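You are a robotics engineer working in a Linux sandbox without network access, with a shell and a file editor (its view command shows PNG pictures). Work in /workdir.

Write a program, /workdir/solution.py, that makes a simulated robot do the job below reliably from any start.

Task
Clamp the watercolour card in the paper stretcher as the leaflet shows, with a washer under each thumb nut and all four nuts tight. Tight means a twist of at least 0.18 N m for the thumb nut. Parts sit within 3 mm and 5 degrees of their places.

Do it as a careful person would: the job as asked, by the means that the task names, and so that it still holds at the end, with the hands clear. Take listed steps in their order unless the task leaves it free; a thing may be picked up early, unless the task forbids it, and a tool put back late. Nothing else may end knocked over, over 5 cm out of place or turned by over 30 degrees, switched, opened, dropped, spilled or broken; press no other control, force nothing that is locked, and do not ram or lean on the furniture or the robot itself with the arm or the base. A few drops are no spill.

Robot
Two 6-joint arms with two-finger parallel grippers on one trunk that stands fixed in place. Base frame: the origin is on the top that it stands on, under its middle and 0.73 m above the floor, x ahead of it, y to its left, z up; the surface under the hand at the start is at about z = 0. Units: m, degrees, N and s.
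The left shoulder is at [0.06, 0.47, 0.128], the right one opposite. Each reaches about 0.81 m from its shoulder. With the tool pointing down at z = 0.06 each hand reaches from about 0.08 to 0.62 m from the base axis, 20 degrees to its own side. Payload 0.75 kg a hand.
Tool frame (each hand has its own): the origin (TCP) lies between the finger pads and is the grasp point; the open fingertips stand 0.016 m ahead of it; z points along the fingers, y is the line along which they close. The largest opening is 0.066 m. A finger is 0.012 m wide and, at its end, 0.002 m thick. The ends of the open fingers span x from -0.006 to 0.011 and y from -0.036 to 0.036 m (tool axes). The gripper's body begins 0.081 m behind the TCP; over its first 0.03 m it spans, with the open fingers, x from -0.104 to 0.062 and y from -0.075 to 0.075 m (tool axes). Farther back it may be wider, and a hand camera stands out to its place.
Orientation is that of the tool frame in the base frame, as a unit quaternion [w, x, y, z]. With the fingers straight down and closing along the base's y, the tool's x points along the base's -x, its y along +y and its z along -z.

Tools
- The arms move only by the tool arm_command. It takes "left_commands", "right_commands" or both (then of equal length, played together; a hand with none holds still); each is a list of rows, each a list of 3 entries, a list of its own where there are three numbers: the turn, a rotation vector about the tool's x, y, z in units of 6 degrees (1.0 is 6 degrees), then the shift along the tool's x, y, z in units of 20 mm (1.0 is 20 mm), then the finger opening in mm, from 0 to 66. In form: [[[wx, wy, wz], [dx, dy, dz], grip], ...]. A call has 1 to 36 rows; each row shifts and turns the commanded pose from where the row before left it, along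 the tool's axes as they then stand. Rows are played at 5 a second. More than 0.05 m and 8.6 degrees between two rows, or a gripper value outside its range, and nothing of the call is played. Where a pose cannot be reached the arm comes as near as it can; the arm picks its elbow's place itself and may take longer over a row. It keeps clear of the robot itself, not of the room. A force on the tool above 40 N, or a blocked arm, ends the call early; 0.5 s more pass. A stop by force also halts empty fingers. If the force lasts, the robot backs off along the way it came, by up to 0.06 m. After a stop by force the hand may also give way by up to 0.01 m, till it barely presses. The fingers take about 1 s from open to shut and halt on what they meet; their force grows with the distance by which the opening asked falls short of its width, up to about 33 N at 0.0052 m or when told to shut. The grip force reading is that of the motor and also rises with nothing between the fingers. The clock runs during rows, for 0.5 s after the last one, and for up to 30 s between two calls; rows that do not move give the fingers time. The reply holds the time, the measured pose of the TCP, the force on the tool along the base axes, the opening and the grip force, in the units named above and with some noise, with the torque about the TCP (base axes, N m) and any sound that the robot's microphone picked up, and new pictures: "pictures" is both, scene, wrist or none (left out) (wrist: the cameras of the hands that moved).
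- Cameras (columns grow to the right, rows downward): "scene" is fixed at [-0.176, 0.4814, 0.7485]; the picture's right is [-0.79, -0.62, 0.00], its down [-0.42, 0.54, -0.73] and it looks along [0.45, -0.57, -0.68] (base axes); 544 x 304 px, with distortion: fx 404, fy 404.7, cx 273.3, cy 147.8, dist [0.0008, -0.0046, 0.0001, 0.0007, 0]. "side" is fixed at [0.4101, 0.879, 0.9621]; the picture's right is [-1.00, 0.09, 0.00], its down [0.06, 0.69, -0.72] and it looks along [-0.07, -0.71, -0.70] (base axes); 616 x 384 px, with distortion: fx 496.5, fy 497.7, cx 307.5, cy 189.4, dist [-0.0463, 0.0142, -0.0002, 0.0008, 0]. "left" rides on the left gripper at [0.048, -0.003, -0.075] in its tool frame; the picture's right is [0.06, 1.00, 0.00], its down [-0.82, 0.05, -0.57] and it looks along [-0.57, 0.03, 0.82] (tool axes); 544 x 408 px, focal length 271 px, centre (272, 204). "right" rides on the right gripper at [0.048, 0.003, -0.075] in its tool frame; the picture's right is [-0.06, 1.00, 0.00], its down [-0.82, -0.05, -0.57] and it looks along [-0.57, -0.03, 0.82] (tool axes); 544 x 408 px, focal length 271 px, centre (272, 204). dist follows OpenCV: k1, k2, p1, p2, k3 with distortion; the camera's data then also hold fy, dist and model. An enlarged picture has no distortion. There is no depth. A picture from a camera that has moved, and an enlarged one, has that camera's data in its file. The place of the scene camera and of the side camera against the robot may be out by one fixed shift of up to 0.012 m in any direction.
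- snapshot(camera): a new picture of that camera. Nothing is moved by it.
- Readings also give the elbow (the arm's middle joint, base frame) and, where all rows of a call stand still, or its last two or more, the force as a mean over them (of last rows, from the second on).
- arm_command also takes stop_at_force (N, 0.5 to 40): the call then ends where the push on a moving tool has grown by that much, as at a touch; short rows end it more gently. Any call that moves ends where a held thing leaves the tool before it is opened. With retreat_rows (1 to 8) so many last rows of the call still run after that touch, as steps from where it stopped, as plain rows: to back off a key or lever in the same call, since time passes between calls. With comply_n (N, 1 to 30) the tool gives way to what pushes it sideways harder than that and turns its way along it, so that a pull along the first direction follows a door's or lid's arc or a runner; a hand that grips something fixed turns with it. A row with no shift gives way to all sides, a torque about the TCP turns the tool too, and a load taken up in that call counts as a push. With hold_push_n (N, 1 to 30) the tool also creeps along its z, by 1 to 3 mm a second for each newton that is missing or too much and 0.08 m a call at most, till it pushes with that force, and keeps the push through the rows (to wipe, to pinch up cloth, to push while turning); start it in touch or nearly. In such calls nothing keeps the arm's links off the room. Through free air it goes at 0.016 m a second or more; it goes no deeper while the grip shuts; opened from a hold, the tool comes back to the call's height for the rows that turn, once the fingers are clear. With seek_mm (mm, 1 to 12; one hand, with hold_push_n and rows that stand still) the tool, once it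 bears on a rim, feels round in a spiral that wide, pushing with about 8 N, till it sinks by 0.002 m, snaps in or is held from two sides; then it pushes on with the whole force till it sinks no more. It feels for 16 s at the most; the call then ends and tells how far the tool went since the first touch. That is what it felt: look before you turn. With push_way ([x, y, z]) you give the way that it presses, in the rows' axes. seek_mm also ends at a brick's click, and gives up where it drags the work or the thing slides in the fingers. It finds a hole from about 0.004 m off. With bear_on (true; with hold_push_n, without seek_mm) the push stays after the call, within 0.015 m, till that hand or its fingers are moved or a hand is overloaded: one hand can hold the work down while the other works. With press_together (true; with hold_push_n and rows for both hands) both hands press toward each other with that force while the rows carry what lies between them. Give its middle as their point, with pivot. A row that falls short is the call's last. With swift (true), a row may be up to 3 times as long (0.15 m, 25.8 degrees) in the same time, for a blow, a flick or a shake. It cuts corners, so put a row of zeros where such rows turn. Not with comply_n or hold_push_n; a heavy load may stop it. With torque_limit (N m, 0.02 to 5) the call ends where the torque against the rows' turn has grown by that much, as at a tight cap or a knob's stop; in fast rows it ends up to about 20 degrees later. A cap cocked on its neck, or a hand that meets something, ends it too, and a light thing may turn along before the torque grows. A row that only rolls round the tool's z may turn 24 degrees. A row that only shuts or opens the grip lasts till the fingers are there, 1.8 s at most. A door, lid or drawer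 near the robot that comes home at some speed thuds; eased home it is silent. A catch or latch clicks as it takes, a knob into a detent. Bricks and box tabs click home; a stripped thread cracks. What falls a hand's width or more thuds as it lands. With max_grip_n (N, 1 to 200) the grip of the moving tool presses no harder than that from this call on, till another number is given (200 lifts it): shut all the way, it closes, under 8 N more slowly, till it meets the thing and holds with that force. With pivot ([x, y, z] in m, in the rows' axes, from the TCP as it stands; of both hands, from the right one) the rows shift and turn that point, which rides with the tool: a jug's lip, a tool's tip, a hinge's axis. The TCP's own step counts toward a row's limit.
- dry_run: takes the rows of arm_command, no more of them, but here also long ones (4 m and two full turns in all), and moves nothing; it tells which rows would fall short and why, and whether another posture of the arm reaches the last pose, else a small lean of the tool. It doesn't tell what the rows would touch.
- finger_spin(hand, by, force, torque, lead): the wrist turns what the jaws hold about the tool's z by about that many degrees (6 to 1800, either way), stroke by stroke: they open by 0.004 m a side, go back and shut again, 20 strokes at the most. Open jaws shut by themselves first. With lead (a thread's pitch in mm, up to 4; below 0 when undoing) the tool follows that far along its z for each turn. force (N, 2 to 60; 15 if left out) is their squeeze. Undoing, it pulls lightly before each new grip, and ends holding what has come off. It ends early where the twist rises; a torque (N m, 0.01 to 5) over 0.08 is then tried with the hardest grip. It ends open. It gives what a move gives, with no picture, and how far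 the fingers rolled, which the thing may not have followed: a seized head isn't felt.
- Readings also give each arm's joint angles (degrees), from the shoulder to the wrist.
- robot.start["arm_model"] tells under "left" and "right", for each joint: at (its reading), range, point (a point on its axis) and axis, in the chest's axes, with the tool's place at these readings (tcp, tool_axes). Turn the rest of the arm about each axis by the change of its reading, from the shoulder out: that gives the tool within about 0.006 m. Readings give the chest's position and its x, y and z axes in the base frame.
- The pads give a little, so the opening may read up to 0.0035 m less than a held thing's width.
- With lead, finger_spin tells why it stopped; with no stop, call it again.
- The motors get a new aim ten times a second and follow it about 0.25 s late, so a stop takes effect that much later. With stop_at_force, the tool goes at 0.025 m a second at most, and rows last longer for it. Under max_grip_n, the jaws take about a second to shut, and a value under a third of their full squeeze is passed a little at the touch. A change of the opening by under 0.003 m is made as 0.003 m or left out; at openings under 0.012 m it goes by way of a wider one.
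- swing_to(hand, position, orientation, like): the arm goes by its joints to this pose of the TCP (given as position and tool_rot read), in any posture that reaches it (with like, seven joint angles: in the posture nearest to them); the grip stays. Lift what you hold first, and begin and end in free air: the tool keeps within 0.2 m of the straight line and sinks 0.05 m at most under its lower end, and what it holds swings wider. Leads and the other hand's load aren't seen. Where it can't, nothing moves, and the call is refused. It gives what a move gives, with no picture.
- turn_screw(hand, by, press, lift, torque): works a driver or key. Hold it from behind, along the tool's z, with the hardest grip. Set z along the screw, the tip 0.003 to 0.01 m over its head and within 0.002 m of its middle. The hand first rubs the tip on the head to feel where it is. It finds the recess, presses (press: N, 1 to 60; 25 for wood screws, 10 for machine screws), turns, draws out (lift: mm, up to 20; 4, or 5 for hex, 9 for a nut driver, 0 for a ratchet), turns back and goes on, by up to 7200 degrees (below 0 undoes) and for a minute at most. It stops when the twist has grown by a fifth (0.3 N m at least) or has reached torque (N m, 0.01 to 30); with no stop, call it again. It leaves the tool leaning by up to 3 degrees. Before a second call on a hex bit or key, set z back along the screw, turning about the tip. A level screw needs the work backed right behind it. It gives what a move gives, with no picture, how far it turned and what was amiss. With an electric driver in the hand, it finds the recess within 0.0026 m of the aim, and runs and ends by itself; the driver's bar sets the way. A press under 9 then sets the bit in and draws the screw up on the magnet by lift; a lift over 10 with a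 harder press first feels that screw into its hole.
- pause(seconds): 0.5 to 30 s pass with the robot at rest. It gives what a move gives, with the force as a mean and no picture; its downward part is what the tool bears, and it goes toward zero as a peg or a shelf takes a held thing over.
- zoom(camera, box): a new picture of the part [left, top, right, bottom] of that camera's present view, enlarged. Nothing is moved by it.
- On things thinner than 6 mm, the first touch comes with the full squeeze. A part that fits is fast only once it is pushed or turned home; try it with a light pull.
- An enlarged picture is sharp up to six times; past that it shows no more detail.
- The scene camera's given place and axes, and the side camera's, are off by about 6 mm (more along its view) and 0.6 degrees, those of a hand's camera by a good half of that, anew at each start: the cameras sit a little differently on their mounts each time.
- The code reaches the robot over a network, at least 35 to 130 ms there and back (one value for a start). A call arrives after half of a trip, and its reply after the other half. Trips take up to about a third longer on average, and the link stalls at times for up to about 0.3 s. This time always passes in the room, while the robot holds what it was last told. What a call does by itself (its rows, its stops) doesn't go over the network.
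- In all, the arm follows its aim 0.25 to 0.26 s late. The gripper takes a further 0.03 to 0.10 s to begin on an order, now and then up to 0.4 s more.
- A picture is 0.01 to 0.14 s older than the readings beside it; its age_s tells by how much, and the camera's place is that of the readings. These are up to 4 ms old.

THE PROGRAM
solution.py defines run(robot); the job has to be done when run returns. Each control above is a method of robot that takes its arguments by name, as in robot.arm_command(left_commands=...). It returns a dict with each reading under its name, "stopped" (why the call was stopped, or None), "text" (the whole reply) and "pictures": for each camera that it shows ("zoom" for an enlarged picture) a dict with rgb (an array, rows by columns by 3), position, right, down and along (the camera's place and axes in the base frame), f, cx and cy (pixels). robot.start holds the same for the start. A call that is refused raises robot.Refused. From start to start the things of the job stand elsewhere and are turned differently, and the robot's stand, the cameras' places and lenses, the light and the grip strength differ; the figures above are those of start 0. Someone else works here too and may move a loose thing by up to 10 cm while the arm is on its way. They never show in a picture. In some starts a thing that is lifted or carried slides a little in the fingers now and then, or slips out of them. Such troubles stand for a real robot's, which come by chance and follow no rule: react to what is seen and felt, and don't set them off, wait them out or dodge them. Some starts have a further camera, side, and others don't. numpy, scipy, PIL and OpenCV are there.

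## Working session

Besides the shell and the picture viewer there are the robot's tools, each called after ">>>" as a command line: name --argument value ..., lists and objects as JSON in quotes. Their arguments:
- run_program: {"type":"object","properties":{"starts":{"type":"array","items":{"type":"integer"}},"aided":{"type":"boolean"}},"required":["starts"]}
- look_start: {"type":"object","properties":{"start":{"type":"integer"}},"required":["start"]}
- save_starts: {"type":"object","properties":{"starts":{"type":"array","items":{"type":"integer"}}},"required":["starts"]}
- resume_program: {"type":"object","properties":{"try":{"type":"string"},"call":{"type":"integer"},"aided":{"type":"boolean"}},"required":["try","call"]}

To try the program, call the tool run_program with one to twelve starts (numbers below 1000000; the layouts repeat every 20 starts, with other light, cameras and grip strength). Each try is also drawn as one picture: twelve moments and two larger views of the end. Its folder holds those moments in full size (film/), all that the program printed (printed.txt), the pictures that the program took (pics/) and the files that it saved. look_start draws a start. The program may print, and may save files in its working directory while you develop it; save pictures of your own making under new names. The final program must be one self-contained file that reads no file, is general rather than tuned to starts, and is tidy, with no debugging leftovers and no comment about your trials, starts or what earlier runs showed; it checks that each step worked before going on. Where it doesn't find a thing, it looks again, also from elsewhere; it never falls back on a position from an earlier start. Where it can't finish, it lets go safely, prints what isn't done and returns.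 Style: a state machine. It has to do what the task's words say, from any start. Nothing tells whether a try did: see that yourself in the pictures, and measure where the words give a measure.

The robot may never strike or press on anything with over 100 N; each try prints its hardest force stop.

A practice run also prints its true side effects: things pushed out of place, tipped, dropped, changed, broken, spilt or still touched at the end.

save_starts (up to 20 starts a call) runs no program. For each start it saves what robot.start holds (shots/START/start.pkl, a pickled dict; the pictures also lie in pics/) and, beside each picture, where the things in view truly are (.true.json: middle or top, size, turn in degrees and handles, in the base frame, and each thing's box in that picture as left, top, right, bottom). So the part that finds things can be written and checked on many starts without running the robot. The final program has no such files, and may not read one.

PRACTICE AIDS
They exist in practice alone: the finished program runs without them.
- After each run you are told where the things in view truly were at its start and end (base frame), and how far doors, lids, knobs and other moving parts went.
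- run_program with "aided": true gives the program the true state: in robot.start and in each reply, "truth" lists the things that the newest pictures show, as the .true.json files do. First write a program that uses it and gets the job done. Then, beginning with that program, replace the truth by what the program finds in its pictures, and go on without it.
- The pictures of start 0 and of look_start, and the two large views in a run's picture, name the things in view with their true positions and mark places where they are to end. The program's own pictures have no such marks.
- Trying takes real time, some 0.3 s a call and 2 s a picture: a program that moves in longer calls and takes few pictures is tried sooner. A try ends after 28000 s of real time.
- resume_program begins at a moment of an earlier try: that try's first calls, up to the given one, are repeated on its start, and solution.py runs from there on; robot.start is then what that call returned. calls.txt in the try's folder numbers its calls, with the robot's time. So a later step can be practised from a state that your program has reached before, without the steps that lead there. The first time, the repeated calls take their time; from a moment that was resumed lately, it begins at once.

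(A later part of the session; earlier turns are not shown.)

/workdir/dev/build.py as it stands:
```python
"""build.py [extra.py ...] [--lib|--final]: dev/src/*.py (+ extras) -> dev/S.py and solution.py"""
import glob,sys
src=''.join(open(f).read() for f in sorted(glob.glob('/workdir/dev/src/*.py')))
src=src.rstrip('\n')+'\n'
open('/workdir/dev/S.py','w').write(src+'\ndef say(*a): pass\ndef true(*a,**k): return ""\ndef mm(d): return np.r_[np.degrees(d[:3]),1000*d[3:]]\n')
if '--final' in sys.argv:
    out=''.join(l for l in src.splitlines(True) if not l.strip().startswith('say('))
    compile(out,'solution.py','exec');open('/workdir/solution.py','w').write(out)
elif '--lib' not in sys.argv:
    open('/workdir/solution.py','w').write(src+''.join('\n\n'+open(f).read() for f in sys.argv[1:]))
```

```bash
cd /workdir; ls runs/049_start347 | head -20; grep -n "TROUBLE\|calibrated\|seated?\|inspect\|stud\|grip \|check \|nut 0" runs/049_start347/out.txt | cut -c1-150 | head -150
```

```text
calls.txt
ck_038_181.2.pkl
ck_079_303.0.pkl
ck_081_309.9.pkl
ck_1078_2204.8.pkl
ck_115_374.7.pkl
ck_156_452.7.pkl
ck_194_523.4.pkl
ck_251_633.6.pkl
ck_278_679.1.pkl
ck_306_730.7.pkl
ck_352_824.2.pkl
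ck_400_927.7.pkl
ck_422_980.8.pkl
ck_542_1190.3.pkl
ck_584_1263.2.pkl
ck_706_1472.2.pkl
ck_730_1540.0.pkl
ck_858_1763.6.pkl
ck_866_1807.0.pkl
3:   calibrated left [0.92 0.67 0.76 0.82 0.52 0.47 0.66 0.57 0.6  0.94 1.18 0.71 1.13]
4:   calibrated right [0.67 0.49 0.34 0.37 0.48 0.59 0.52 0.38 0.6  0.3  0.7  0.56 0.68 0.72]
11:   candidate thumb nut 0.90 0.92 [218.93 -21.09  19.58]
12:   candidate thumb nut 0.89 0.87 [373.04  98.64  20.43]
13:   candidate thumb nut 0.89 0.88 [164.48 -22.75   7.85]
14:   candidate thumb nut 0.68 0.09 [150.7  257.02   9.05]
15:   candidate thumb nut 0.61 0.18 [188.33 353.86  15.88]
21:   candidate thumb nut 0.83 0.15 [470.6  320.68  26.54]
22:   candidate thumb nut 0.79 0.09 [433.27 321.32  26.21]
23:   candidate thumb nut 0.77 0.07 [406.95 321.6   25.76]
24:   candidate thumb nut 0.72 0.06 [375.49 322.16  25.62]
25:   candidate thumb nut 0.71 0.38 [357.77 322.04  26.01]
26:   candidate thumb nut 0.68 0.09 [150.7  256.96   9.09]
29:   inspect card [411.42 219.92  41.16] tilt 0 0.88 [0.82 0.99]
33:   check card 0.75 0.25 [-0.1  -0.12 -0.05  0.63 -1.18 -0.26]     TRUE err [-0.8 -0.9 -0.1] dyaw 0.0 tilt 0/0 [0.42, 0.222, 0.041] #43
35:   check card 0.76 0.16 [ 1.06 -0.29 -0.16  0.19  0.74  1.21]     TRUE err [-0.6 -0.1  1.1] dyaw -0.1 tilt 1/0 [0.42, 0.222, 0.041] #47
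51:   seated? 0.99 1.00 2 [-0.09 -0.04 -0.69 -0.02  1.76  0.56]     TRUE err [-0.1  0.3  0.6] dyaw 0.2 tilt 0/0 [0.36, -0.057, 0.035] #70
58:   seated? 0.99 0.98 2 [-0.06 -0.28 -0.43 -0.74 -0.93  0.73]     TRUE err [ 0.1 -0.5  0.9] dyaw 0.5 tilt 0/0 [0.359, -0.059, 0.035] #81
61:   inspect long bar [ 399.84 -237.51   19.8 ] tilt 1 0.96 [0.97 0.96]
65:   check long bar 0.95 0.92 [ 0.02 -0.27  0.03 -0.06 -0.51 -0.73]     TRUE err [-0.6 -0.6 -0.7] dyaw -0.3 tilt 0/0 [0.408, -0.235, 0.02] #84
66:   check long bar 0.93 0.87 [ 0.03 -0.43  0.05  0.09 -0.19 -0.04]     TRUE err [-0.5 -0.8 -0.8] dyaw -0.3 tilt 0/0 [0.408, -0.235, 0.02] #85
68:   check long bar 0.93 0.82 [-0.01 -0.34  0.04  0.01 -0.25  0.04]     TRUE err [-0.5 -1.1 -0.7] dyaw -0.3 tilt 0/0 [0.408, -0.235, 0.02] #86
70:   grip long bar 0.95 0.93 0.81 [-0.13 -0.34 -0.07 -0.    0.12 -1.39] gap 25.3
73:   grip long bar 0.98 0.99 0.96 [ 0.04 -0.08 -0.11  0.    0.   -0.09] gap 25.3
74:   grip long bar 0.96 0.96 0.95 [-0.07  0.    0.   -0.    0.    0.  ] gap 25.3
78:   grip long bar 0.98 0.98 0.95 [-0.49 -0.71  0.04 -0.   -0.54 -0.27] gap 25.3
80:   grip long bar 0.98 0.98 0.98 [ 0.57 -0.02 -0.01 -0.   -0.06  0.  ] gap 25.3
83:   grip long bar 0.99 1.00 0.98 [ 0.1  -0.02  0.01  0.   -0.02  0.03] gap 25.3
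86:   grip long bar 0.98 0.99 0.97 [-0.13 -0.01  0.01 -0.    0.    0.04] gap 25.3
89:   grip long bar 0.99 0.99 0.98 [ 0.   -0.02  0.    0.    0.    0.03] gap 25.3
91:   grip long bar 0.99 0.99 0.98 [ 0.18 -0.03  0.01 -0.   -0.01  0.05] gap 25.3
93:   grip long bar 0.94 0.91 0.77 [ 0.11 -0.06  0.1  -0.    0.03  0.24] gap 25.3
95:   grip long bar 0.95 0.92 0.82 [-0.03 -0.05  0.11 -0.    0.04  0.31] gap 25.3
97:   grip long bar 0.95 0.93 0.74 [ 0.18 -0.03  0.1  -0.    0.06  0.18] gap 25.3
101:   seated? 0.90 0.81 2 [-0.1  -0.27 -0.1  -0.14  0.49 -0.22]     TRUE err [-0.2  1.   0. ] dyaw -0.0 tilt 0/0 [0.278, -0.059, 0.044] #115
104:   inspect long bar [ 352.17 -305.67   20.13] tilt 1 0.95 [0.93 0.98]
108:   check long bar 0.94 0.82 [-0.04  0.    0.05 -0.32 -0.21 -0.27]     TRUE err [-0.5 -0.6 -0.1] dyaw 0.1 tilt 0/0 [0.36, -0.303, 0.02] #118
109:   check long bar 0.92 0.67 [-0.05 -0.13  0.04 -0.18 -0.29 -0.56]     TRUE err [-0.6 -0.8 -0.7] dyaw 0.1 tilt 0/0 [0.36, -0.303, 0.02] #120
111:   check long bar 0.90 0.49 [-0.   -0.17  0.08  0.39 -0.17 -0.22]     TRUE err [-0.3 -1.  -0.9] dyaw 0.1 tilt 0/0 [0.36, -0.303, 0.02] #121
113:   grip long bar 0.93 0.88 0.56 [-0.09 -0.2  -0.18 -0.09  0.09 -0.53] gap 25.3
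116:   grip long bar 0.89 0.88 0.46 [-0.02 -0.11  0.02  0.03  0.04  0.15] gap 25.3
117:   grip long bar 0.89 0.88 0.52 [ 0.07 -0.05 -0.01  0.01  0.01  0.06] gap 25.3
121:   grip long bar 0.88 0.87 0.49 [-0.29 -0.08  0.07 -0.06 -0.45 -0.36] gap 25.3
123:   grip long bar 0.89 0.86 0.47 [ 0.07  0.08 -0.03 -0.03 -0.05 -0.18] gap 25.3
126:   grip long bar 0.88 0.85 0.42 [-0.34 -0.36  0.07 -0.02  0.03 -0.09] gap 25.3
129:   grip long bar 0.88 0.86 0.50 [-0.17  0.13 -0.   -0.02 -0.01 -0.14] gap 25.3
132:   grip long bar 0.87 0.83 0.45 [ 0.03 -0.03  0.01  0.01 -0.    0.03] gap 25.3
134:   grip long bar 0.87 0.83 0.45 [-0.06  0.02 -0.   -0.01 -0.01 -0.04] gap 25.3
136:   grip long bar 0.89 0.87 0.55 [-0.01 -0.01 -0.01 -0.    0.   -0.  ] gap 25.3
138:   grip long bar 0.89 0.87 0.54 [-0.03 -0.02 -0.02  0.01  0.02  0.03] gap 25.3
140:   grip long bar 0.90 0.89 0.67 [ 0.08 -0.19 -0.01  0.06  0.05  0.37] gap 25.3
144:   seated? 0.92 0.85 2 [ 0.03 -0.68 -0.03  0.7   0.23 -0.41]     TRUE err [ 0.3 -0.5 -0.3] dyaw -0.0 tilt 1/0 [0.442, -0.058, 0.044] #156
147:   inspect short bar [ 351.73 -365.37   19.35] tilt 1 0.98 [0.98 0.98]
151:   check short bar 0.97 0.99 [ 0.05 -0.11  0.05 -0.82 -0.64  0.03]     TRUE err [-1.3 -0.7  0. ] dyaw 0.1 tilt 0/0 [0.36, -0.363, 0.02] #159
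152:   check short bar 0.98 1.00 [ 0.03 -0.18  0.05 -0.03  0.21 -0.43]     TRUE err [-1.4 -0.5 -0.4] dyaw 0.1 tilt 0/0 [0.36, -0.363, 0.02] #160
154:   check short bar 0.98 1.00 [ 0.04 -0.23  0.04  0.06 -0.13  0.14]     TRUE err [-1.3 -0.6 -0.3] dyaw 0.1 tilt 0/0 [0.36, -0.363, 0.02] #161
156:   grip short bar 0.98 1.00 1.00 [-0.12 -0.41  0.13 -0.    0.12 -0.9 ] gap 25.2
159:   grip short bar 0.99 1.00 0.99 [ 0.01 -0.1   0.01 -0.    0.01  0.13] gap 25.2
160:   grip short bar 0.99 1.00 1.00 [-0.   -0.03  0.01 -0.    0.01  0.05] gap 25.2
164:   grip short bar 0.99 0.99 0.97 [-1.09  0.13 -0.15  0.   -0.36 -0.22] gap 25.2
166:   grip short bar 0.99 1.00 0.99 [-0.03 -0.06  0.01  0.    0.02  0.09] gap 25.2
169:   grip short bar 0.99 1.00 0.99 [ 0.11  0.47 -0.02  0.   -0.03 -0.12] gap 25.2
172:   grip short bar 0.99 1.00 0.99 [ 0.16  0.45 -0.02  0.   -0.02 -0.07] gap 25.2
175:   grip short bar 0.99 1.00 0.99 [ 0.09 -0.14  0.05  0.   -0.02 -0.04] gap 25.2
177:   grip short bar 0.99 1.00 1.00 [ 0.04 -0.23  0.08  0.   -0.   -0.08] gap 25.2
179:   grip short bar 0.94 0.91 0.69 [-0.04 -0.24  0.08  0.    0.01 -0.08] gap 25.2
181:   grip short bar 0.94 0.90 0.66 [-0.04 -0.01  0.    0.    0.    0.01] gap 25.2
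183:   grip short bar 0.92 0.87 0.59 [-0.06  0.01  0.01  0.    0.    0.05] gap 25.2
187:   seated? 0.96 0.93 2 [-0.59  0.06  0.09 -0.29 -0.65 -0.5 ]     TRUE err [-0.2  0.3 -0.3] dyaw 0.2 tilt 1/0 [0.359, -0.172, 0.044] #194
190:   inspect short bar [ 391.51 -480.39   17.35] tilt 10 0.96 [0.97 0.97]
194:   check short bar 0.98 1.00 [ 0.22  0.1   0.03 -0.16 -1.08 -0.58]     TRUE err [-0.8 -1.1  0.3] dyaw 0.3 tilt 10/11 [0.4, -0.478, 0.018] #197
195:   check short bar 0.98 1.00 [ 0.2   0.08  0.03  0.35  0.21 -0.41]     TRUE err [-0.4 -0.9 -0.1] dyaw 0.3 tilt 10/11 [0.4, -0.478, 0.018] #199
197:   check short bar 0.98 1.00 [ 0.32  0.15  0.04  0.41  0.27 -0.3 ]     TRUE err [-0.  -0.6 -0.4] dyaw 0.3 tilt 10/11 [0.4, -0.478, 0.018] #201
199:   grip short bar 0.98 0.99 0.94 [-0.14 -0.18 -0.94  0.01 -0.14 -0.04] gap 25.3
202:   grip short bar 0.99 1.00 1.00 [-0.66  0.08 -0.2   0.06  0.06 -0.16] gap 25.3
203:   grip short bar 0.98 0.99 0.97 [-0.29  0.02 -0.12  0.01  0.03 -0.02] gap 25.3
207:   grip short bar 0.97 0.97 0.94 [-0.29  0.28  0.   -0.15 -0.07  0.41] gap 25.3
209:   grip short bar 0.98 0.98 0.95 [-0.01  0.06  0.03  0.03  0.   -0.07] gap 25.3
212:   grip short bar 0.97 0.97 0.92 [ 0.1   0.15  0.22 -0.02  0.01  0.07] gap 25.3
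215:   grip short bar 0.98 0.98 0.96 [ 0.16  0.22  0.24  0.02  0.01 -0.03] gap 25.3
218:   grip short bar 0.97 0.96 0.94 [ 0.04 -0.1   0.05 -0.06 -0.01  0.17] gap 25.2
220:   grip short bar 0.96 0.95 0.84 [ 0.05 -0.08  0.05 -0.04 -0.01  0.12] gap 25.2
222:   grip short bar 0.95 0.94 0.80 [-0.07 -0.22  0.01 -0.04 -0.    0.13] gap 25.2
224:   grip short bar 0.91 0.86 0.61 [ 0.2   0.12  0.08  0.02 -0.01 -0.05] gap 25.2
226:   grip short bar 0.88 0.82 0.47 [ 0.01 -0.04 -0.04  0.   -0.02 -0.  ] gap 25.2
228:   grip short bar 0.92 0.89 0.65 [ 0.18  0.06  0.02  0.03 -0.03 -0.06] gap 25.2
230:   grip short bar 0.93 0.90 0.67 [ 0.07 -0.04  0.03 -0.01  0.    0.04] gap 25.2
232:   grip short bar 0.89 0.83 0.51 [-0.15 -0.    0.    0.04  0.02 -0.09] gap 25.2
234:   grip short bar 0.91 0.86 0.61 [-0.06 -0.08  0.05 -0.03  0.02  0.11] gap 25.2
236:   grip short bar 0.91 0.86 0.61 [-0.    0.03 -0.    0.02 -0.01 -0.06] gap 25.2
238:   grip short bar 0.90 0.85 0.58 [ 0.   -0.04 -0.08  0.03  0.04 -0.07] gap 25.2
240:   grip short bar 0.93 0.89 0.65 [ 0.04 -0.1  -0.04 -0.01 -0.02  0.03] gap 25.2
242:   grip short bar 0.92 0.88 0.65 [-0.   -0.02 -0.   -0.01  0.    0.03] gap 25.2
244:   grip short bar 0.89 0.83 0.46 [-0.1  -0.04 -0.05  0.01  0.03 -0.01] gap 25.2
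246:   grip short bar 0.90 0.85 0.56 [-0.02  0.02 -0.02  0.04  0.01 -0.1 ] gap 25.2
248:   grip short bar 0.90 0.86 0.58 [ 0.02  0.05 -0.    0.02 -0.02 -0.05] gap 25.2
250:   grip short bar 0.87 0.78 0.43 [-0.15 -0.03 -0.06  0.01  0.01 -0.03] gap 25.2
254:   seated? 0.88 0.61 2 [-0.77  0.32 -0.48  0.22  0.1   0.21]     TRUE err [0.6 1.2 0.3] dyaw -0.5 tilt 1/0 [0.359, 0.054, 0.044] #251
257:   inspect washer [291.4  134.3   22.63] tilt 0 0.71 [0.88 0.81]
261:   check washer 0.89 0.73 [ 0.06  0.05 -0.    1.25 -0.47 -0.82]     TRUE err [-0.1  0.1 -0.2]  tilt 0/0 [0.3, 0.136, 0.022] #254
262:   check washer 0.87 0.74 [ 0.02  0.02 -0.    0.2  -0.04 -0.32]     TRUE err [ 0.1  0.1 -0.5]  tilt 0/0 [0.3, 0.136, 0.022] #256
264:   check washer 0.85 0.69 [-0.01  0.01 -0.    0.27 -0.21 -0.23]     TRUE err [ 0.4 -0.1 -0.7]  tilt 0/0 [0.3, 0.136, 0.022] #257
266:   grip washer 0.86 0.75 0.60 [ 0.01  0.03 -0.34 -0.75 -0.18 -0.11] gap 17.8
269:   grip washer 0.91 0.81 0.69 [-0.03 -0.11 -0.08 -0.   -0.05  0.09] gap 17.8
270:   grip washer 0.92 0.84 0.71 [ 0.01 -0.15  0.04 -0.02  0.02 -0.04] gap 17.8
274:   grip washer 0.90 0.81 0.68 [-0.02 -0.   -0.   -0.06 -0.    0.1 ] gap 17.8
277:   grip washer 0.91 0.83 0.70 [-0.05 -0.02  0.06  0.05  0.04 -0.13] gap 17.8
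279:   grip washer 0.88 0.76 0.67 [-0.01 -0.16 -0.02  0.03 -0.02  0.01] gap 17.8
281:   grip washer 0.83 0.66 0.53 [ 0.05 -0.19 -0.02  0.07 -0.01 -0.09] gap 17.8
283:   stud 2.14
284:   grip washer 0.84 0.67 0.60 [ 0.04 -0.12 -0.07 -0.02 -0.05  0.02] gap 17.8
288:   seated? 0.83 0.57 2 [-4.51  0.4   0.   -0.83 -0.47  2.07]     TRUE err [-0.2 -0.7  2. ]  tilt 5/0 [0.277, 0.055, 0.054] #278
291:   inspect washer [292.   190.81  22.94] tilt 0 0.75 [0.85 0.87]
295:   check washer 0.91 0.82 [ 0.12  0.11 -0.    0.83  0.55 -1.21]     TRUE err [ 0.   0.6 -0.3]  tilt 0/0 [0.3, 0.193, 0.022] #281
296:   check washer 0.86 0.87 [ 0.03 -0.07 -0.   -0.02 -0.19 -0.48]     TRUE err [-0.   0.4 -0.7]  tilt 0/0 [0.3, 0.193, 0.022] #283
298:   check washer 0.82 0.74 [ 0.   -0.1   0.    0.24 -0.33  0.42]     TRUE err [ 0.2  0.1 -0.3]  tilt 0/0 [0.3, 0.193, 0.022] #285
300:   grip washer 0.90 0.79 0.69 [-0.14  0.16 -0.26  1.06 -0.19  0.96] gap 19.0
303:   grip washer 0.92 0.85 0.77 [ 0.18  0.12 -0.25  0.05 -0.02 -0.05] gap 19.0
304:   grip washer 0.94 0.88 0.78 [ 0.08  0.09 -0.13  0.01 -0.01 -0.04] gap 19.0
308:   grip washer 0.91 0.83 0.75 [-0.01 -0.06 -0.03 -0.1  -0.01  0.18] gap 19.0
311:   grip washer 0.90 0.80 0.69 [ 0.   -0.05  0.05  0.02  0.02 -0.02] gap 19.0
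313:   grip washer 0.90 0.80 0.72 [ 0.01 -0.11  0.05  0.02  0.02 -0.01] gap 19.0
315:   grip washer 0.88 0.76 0.67 [-0.1   0.03  0.09  0.04 -0.01 -0.08] gap 19.0
317:   stud 2.78
318:   grip washer 0.88 0.75 0.64 [ 0.02 -0.03  0.    0.08  0.01 -0.19] gap 19.0
322:   seated? 0.93 0.83 2 [ 0.96 -0.78  0.   -0.78 -0.81 -0.2 ]     TRUE err [ 0.  -0.4 -0.6]  tilt 1/0 [0.441, 0.054, 0.054] #306
325:   inspect washer [291.8  247.96  23.17] tilt 0 0.79 [0.89 0.91]
329:   check washer 0.91 0.80 [ 0.18  0.13 -0.    0.64  0.49 -1.  ]     TRUE err [-0.4  0.7  0.2]  tilt 0/0 [0.3, 0.25, 0.022] #309
330:   check washer 0.89 0.83 [ 0.04  0.01 -0.    0.06 -0.32 -0.5 ]     TRUE err [-0.4  0.4 -0.3]  tilt 0/0 [0.3, 0.25, 0.022] #310
332:   check washer 0.89 0.79 [-0.01 -0.04 -0.    0.46 -0.03 -0.34]     TRUE err [ 0.1  0.4 -0.7]  tilt 0/0 [0.3, 0.25, 0.022] #311
334:   grip washer 0.91 0.81 0.70 [-0.02 -0.05 -0.29 -1.78 -0.17 -1.2 ] gap 19.0
337:   grip washer 0.96 0.93 0.87 [-0.01  0.11  0.01  0.06 -0.   -0.14] gap 19.0
340:   inspect washer [216.78 -99.31  13.81] tilt 0 0.89 [0.98 0.96]
344:   check washer 0.95 0.80 [ 0.06  0.03  0.    0.37 -0.67  0.38]     TRUE err [-0.4 -0.8  0.4]  tilt 0/0 [0.225, -0.097, 0.014] #326
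345:   check washer 0.90 0.72 [-0.03  0.   -0.   -0.2  -0.06 -0.15]     TRUE err [-0.6 -0.9  0.2]  tilt 0/0 [0.225, -0.097, 0.014] #328
347:   check washer 0.81 0.60 [-0.02  0.02  0.    0.42 -0.04  0.37]     TRUE err [-0.2 -0.9  0.6]  tilt 0/0 [0.225, -0.097, 0.014] #333
349:   grip washer 0.91 0.90 0.86 [ -0.19 -19.75  -0.35  -2.42  -0.     5.61] gap 17.8
352:   grip washer 0.88 0.76 0.65 [-0.1  -0.   -0.08  3.14  0.16 -4.46] gap 17.8
353:   grip washer 0.88 0.77 0.66 [-0.08  0.05 -0.23  0.12  0.   -0.28] gap 17.8
357:   grip washer 0.89 0.78 0.68 [-0.07  0.05 -0.16  0.02  0.02 -0.07] gap 17.8
360:   grip washer 0.89 0.78 0.73 [-0.09  0.06 -0.22  0.09  0.01 -0.3 ] gap 17.8
362:   grip washer 0.91 0.81 0.75 [-0.1   0.06 -0.18  0.04  0.04 -0.09] gap 17.8
364:   grip washer 0.90 0.80 0.67 [ 0.02  0.09 -0.21 -0.14 -0.12  0.39] gap 17.8
366:   stud 6.20
367:   grip washer 0.91 0.82 0.69 [-0.05  0.01 -0.19 -0.04 -0.02  0.13] gap 17.8
371:   seated? 0.96 0.95 2 [-0.8   0.29  0.   -0.01 -0.26  0.34]     TRUE err [ 1.  -0.1  0.3]  tilt 1/0 [0.277, -0.172, 0.054] #352
374:   inspect washer [291.93 305.42  22.76] tilt 0 0.76 [0.92 0.69]
378:   check washer 0.92 0.82 [ 0.09  0.02 -0.    0.22  0.29 -0.75]     TRUE err [-0.8  1.   0. ]  tilt 0/0 [0.3, 0.307, 0.022] #356
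379:   check washer 0.92 0.88 [ 0.09  0.02 -0.    0.19  0.03 -0.36]     TRUE err [-0.6  1.  -0.4]  tilt 0/0 [0.3, 0.307, 0.022] #358
381:   check washer 0.90 0.90 [ 0.16  0.09 -0.    0.37 -0.02 -0.08]     TRUE err [-0.2  1.  -0.4]  tilt 0/0 [0.3, 0.307, 0.022] #359
```

View /workdir/runs/049_start347/film.png

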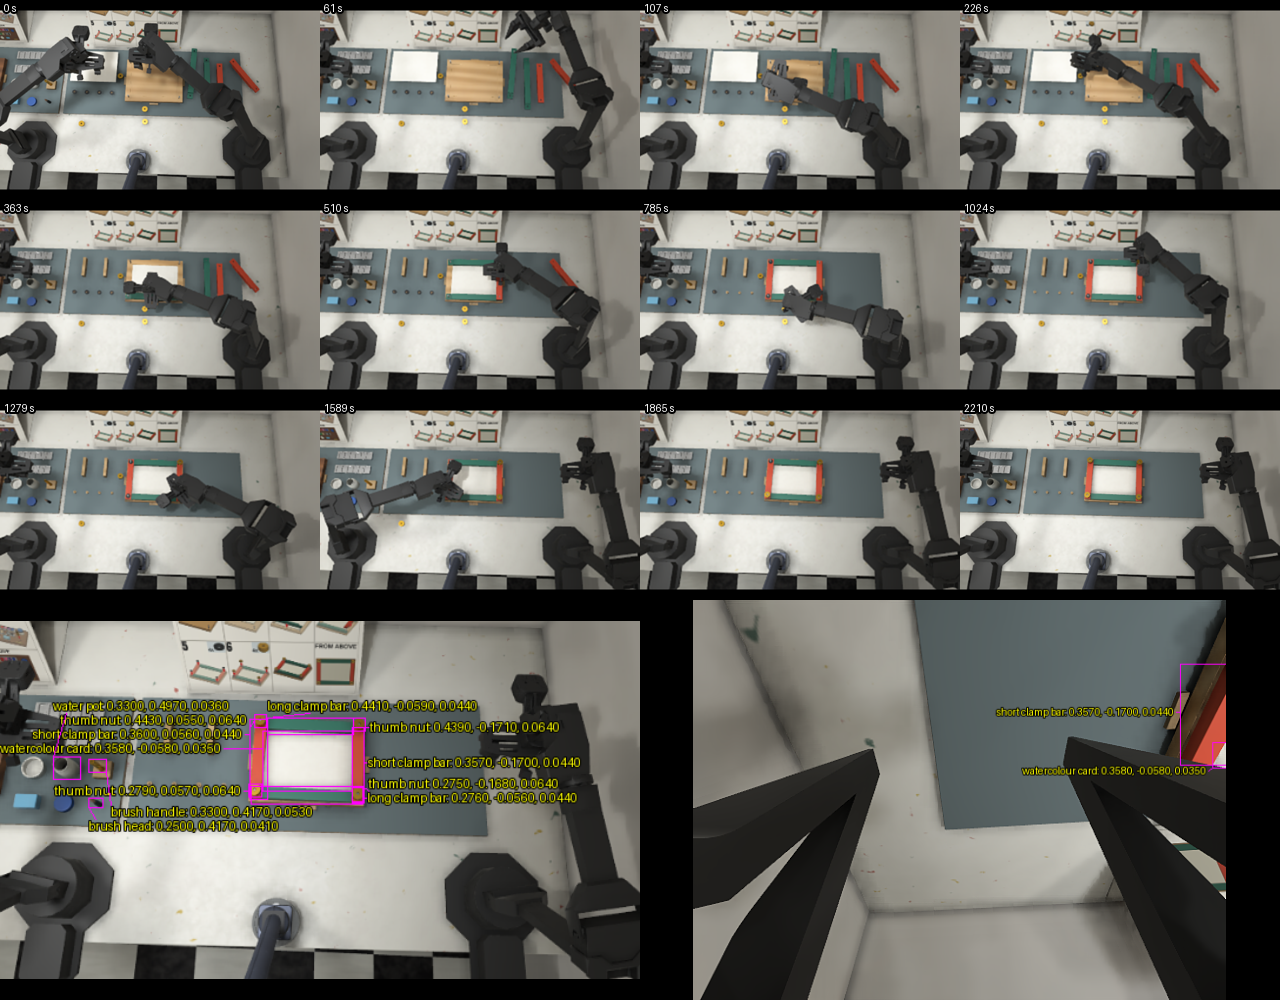

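```bash
cd /workdir; grep -n "TROUBLE\|candidate\|inspect thumb\|  nut 0" runs/049_start347/out.txt | cut -c1-120 | awk '/  nut 0/{n++; if(n%6)next} {print}' | head -70
```

```text
6:   candidate card 0.77 0.47 [411.8  218.36  40.65]
7:   candidate long bar 0.95 0.93 [ 400.04 -237.46   20.44]
8:   candidate long bar 0.93 0.87 [ 351.68 -305.62   20.16]
9:   candidate short bar 0.95 0.96 [ 351.62 -365.48   20.49]
10:   candidate short bar 0.90 0.85 [ 391.7  -479.62   18.98]
11:   candidate thumb nut 0.90 0.92 [218.93 -21.09  19.58]
12:   candidate thumb nut 0.89 0.87 [373.04  98.64  20.43]
13:   candidate thumb nut 0.89 0.88 [164.48 -22.75   7.85]
14:   candidate thumb nut 0.68 0.09 [150.7  257.02   9.05]
15:   candidate thumb nut 0.61 0.18 [188.33 353.86  15.88]
16:   candidate washer 0.72 0.71 [292.09 133.72  21.27]
17:   candidate washer 0.72 0.69 [292.22 190.45  21.33]
18:   candidate washer 0.71 0.70 [292.33 247.39  20.89]
19:   candidate washer 0.68 0.54 [293.52 304.82  14.45]
20:   candidate washer 0.68 0.54 [293.5  304.83  14.48]
21:   candidate thumb nut 0.83 0.15 [470.6  320.68  26.54]
22:   candidate thumb nut 0.79 0.09 [433.27 321.32  26.21]
23:   candidate thumb nut 0.77 0.07 [406.95 321.6   25.76]
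24:   candidate thumb nut 0.72 0.06 [375.49 322.16  25.62]
25:   candidate thumb nut 0.71 0.38 [357.77 322.04  26.01]
26:   candidate thumb nut 0.68 0.09 [150.7  256.96   9.09]
423:   inspect thumb nut [220.47 -21.16  20.23] tilt 1 0.78 [0.92 0.88]
490:      nut 0.86 [ 1.6  -2.09 27.51]     TRUE err [-0.1  0.9  0. ]  tilt 1/0 [0.44, -0.173, 0.066] #501
511:   inspect thumb nut [163.71 -22.9    7.01] tilt 0 0.85 [0.81 0.89]
584:      nut 0.86 [ 2.18 -2.49 29.47]     TRUE err [0.3 1.1 0.4]  tilt 0/0 [0.275, -0.171, 0.068] #635
608:      nut 0.88 [-6.01 -1.   28.02]     TRUE err [ 0.9 -0.3 -0.5]  tilt 0/0 [0.275, -0.171, 0.064] #691
617:   inspect thumb nut [373.04  98.64  20.43] tilt 0 0.00 [0. 0.]
618:   inspect thumb nut [424.38 137.15  20.68] tilt 5 0.76 [0.83 0.85]
685:      nut 0.87 [ 0.13 -1.09 30.14]     TRUE err [-1.7  0.7  0.9]  tilt 0/0 [0.28, 0.057, 0.066] #806
706:   inspect thumb nut [470.61 326.68  26.54] tilt 0 0.01 [0.01 0.  ]
707:   inspect thumb nut [443.83 246.86  19.66] tilt 0 0.00 [0. 0.]
708:   inspect thumb nut [439.75 329.16   3.3 ] tilt 90 0.01 [0.01 0.  ]
709:TROUBLE a thumb nut is not where it was seen
713:   candidate thumb nut 0.81 0.79 [148.54 260.93   6.57]
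714:   candidate thumb nut 0.67 0.01 [ 368.54 -134.16   62.25]
715:   candidate thumb nut 0.66 0.05 [542.21  90.22  14.74]
716:   candidate thumb nut 0.61 0.05 [539.66 152.42  22.77]
717:   candidate thumb nut 0.61 0.01 [541.62 108.72  27.01]
718:   candidate thumb nut 0.61 0.01 [327.65  25.91  59.34]
721:   inspect thumb nut [148.2  259.1    8.53] tilt 5 0.72 [0.84 0.77]
809:      nut 0.88 [-1.   -0.35 27.04]     TRUE err [-1.6  2.  -0.5]  tilt 0/0 [0.443, 0.054, 0.068] #992
833:      nut 0.80 [-1.78  1.4  29.64]     TRUE err [ 0.9  1.1 -0.9]  tilt 0/0 [0.442, 0.055, 0.064] #1045
```

```bash
cd /workdir; python3 dev/build.py --final && python3 dev/lint.py; cp solution.py dev/final_050.py; rm -rf dev/src_047b; cp -r dev/src dev/src_050; diff dev/final_047.py solution.py
```

```text
undefined set()
long lines []
[]
48a49
> WOOD_LEVEL, BOARD_LEVEL = 175, 120                     # green in a bright picture; brighter ones are dimmed
381,382c382,384
< def gains_against(cast):
<     return np.exp(-np.insert(cast, 1, 0))
---
> def gains_against(red, blue, excess=0.0):
>     """Channel gains that take out a colour cast and an excess of light; all three are logarithms."""
>     return np.exp(-np.array([red, 0, blue]) - max(excess, 0))
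389c391
<     return gains_against(np.median(tints(pixels[pale]), 0)) if pale.sum() > 300 else np.ones(3)
---
>     return gains_against(*np.median(tints(pixels[pale]), 0)) if pale.sum() > 300 else np.ones(3)
420c422,425
<         """How likely each pixel has this colour. A washer's dark metal may mirror the red of a bar."""
---
>         """How likely each pixel has this colour.
> 
>         Overexposed wood is yellower than it looks, and a washer's dark metal may mirror the red of a bar.
>         """
424a430,431
>         raw = soft / self.gains
>         blue = blue - 0.16 * ramp(raw[..., 1], 235, 250) * ramp(raw[..., 2], 240, 228)
1453c1460
<         """By how much the base and the board round it are too red and too blue in a hand's picture."""
---
>         """By how much the base and the board round it are too red, too blue and too bright in a hand's picture."""
1458c1465
<         for points, proper in ((top, WOOD_TINT), (round_it, BOARD_TINT)):
---
>         for points, proper, brightest in ((top, WOOD_TINT, WOOD_LEVEL), (round_it, BOARD_TINT, BOARD_LEVEL)):
1461,1462c1468,1469
<             if len(shown) > 20:
<                 casts.append(np.median(tints(shown), 0) - proper)
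---
>             if len(shown) > 20 and np.median(shown.max(1)) < 240:
>                 casts.append([*(np.median(tints(shown), 0) - proper), np.log(np.median(shown[:, 1] + 1) / brightest)])
1509c1516
<             arm.gains = gains_against(np.median(casts, 0)) if casts else arm.gains
---
>             arm.gains = gains_against(*np.median(casts, 0)) if casts else arm.gains
```

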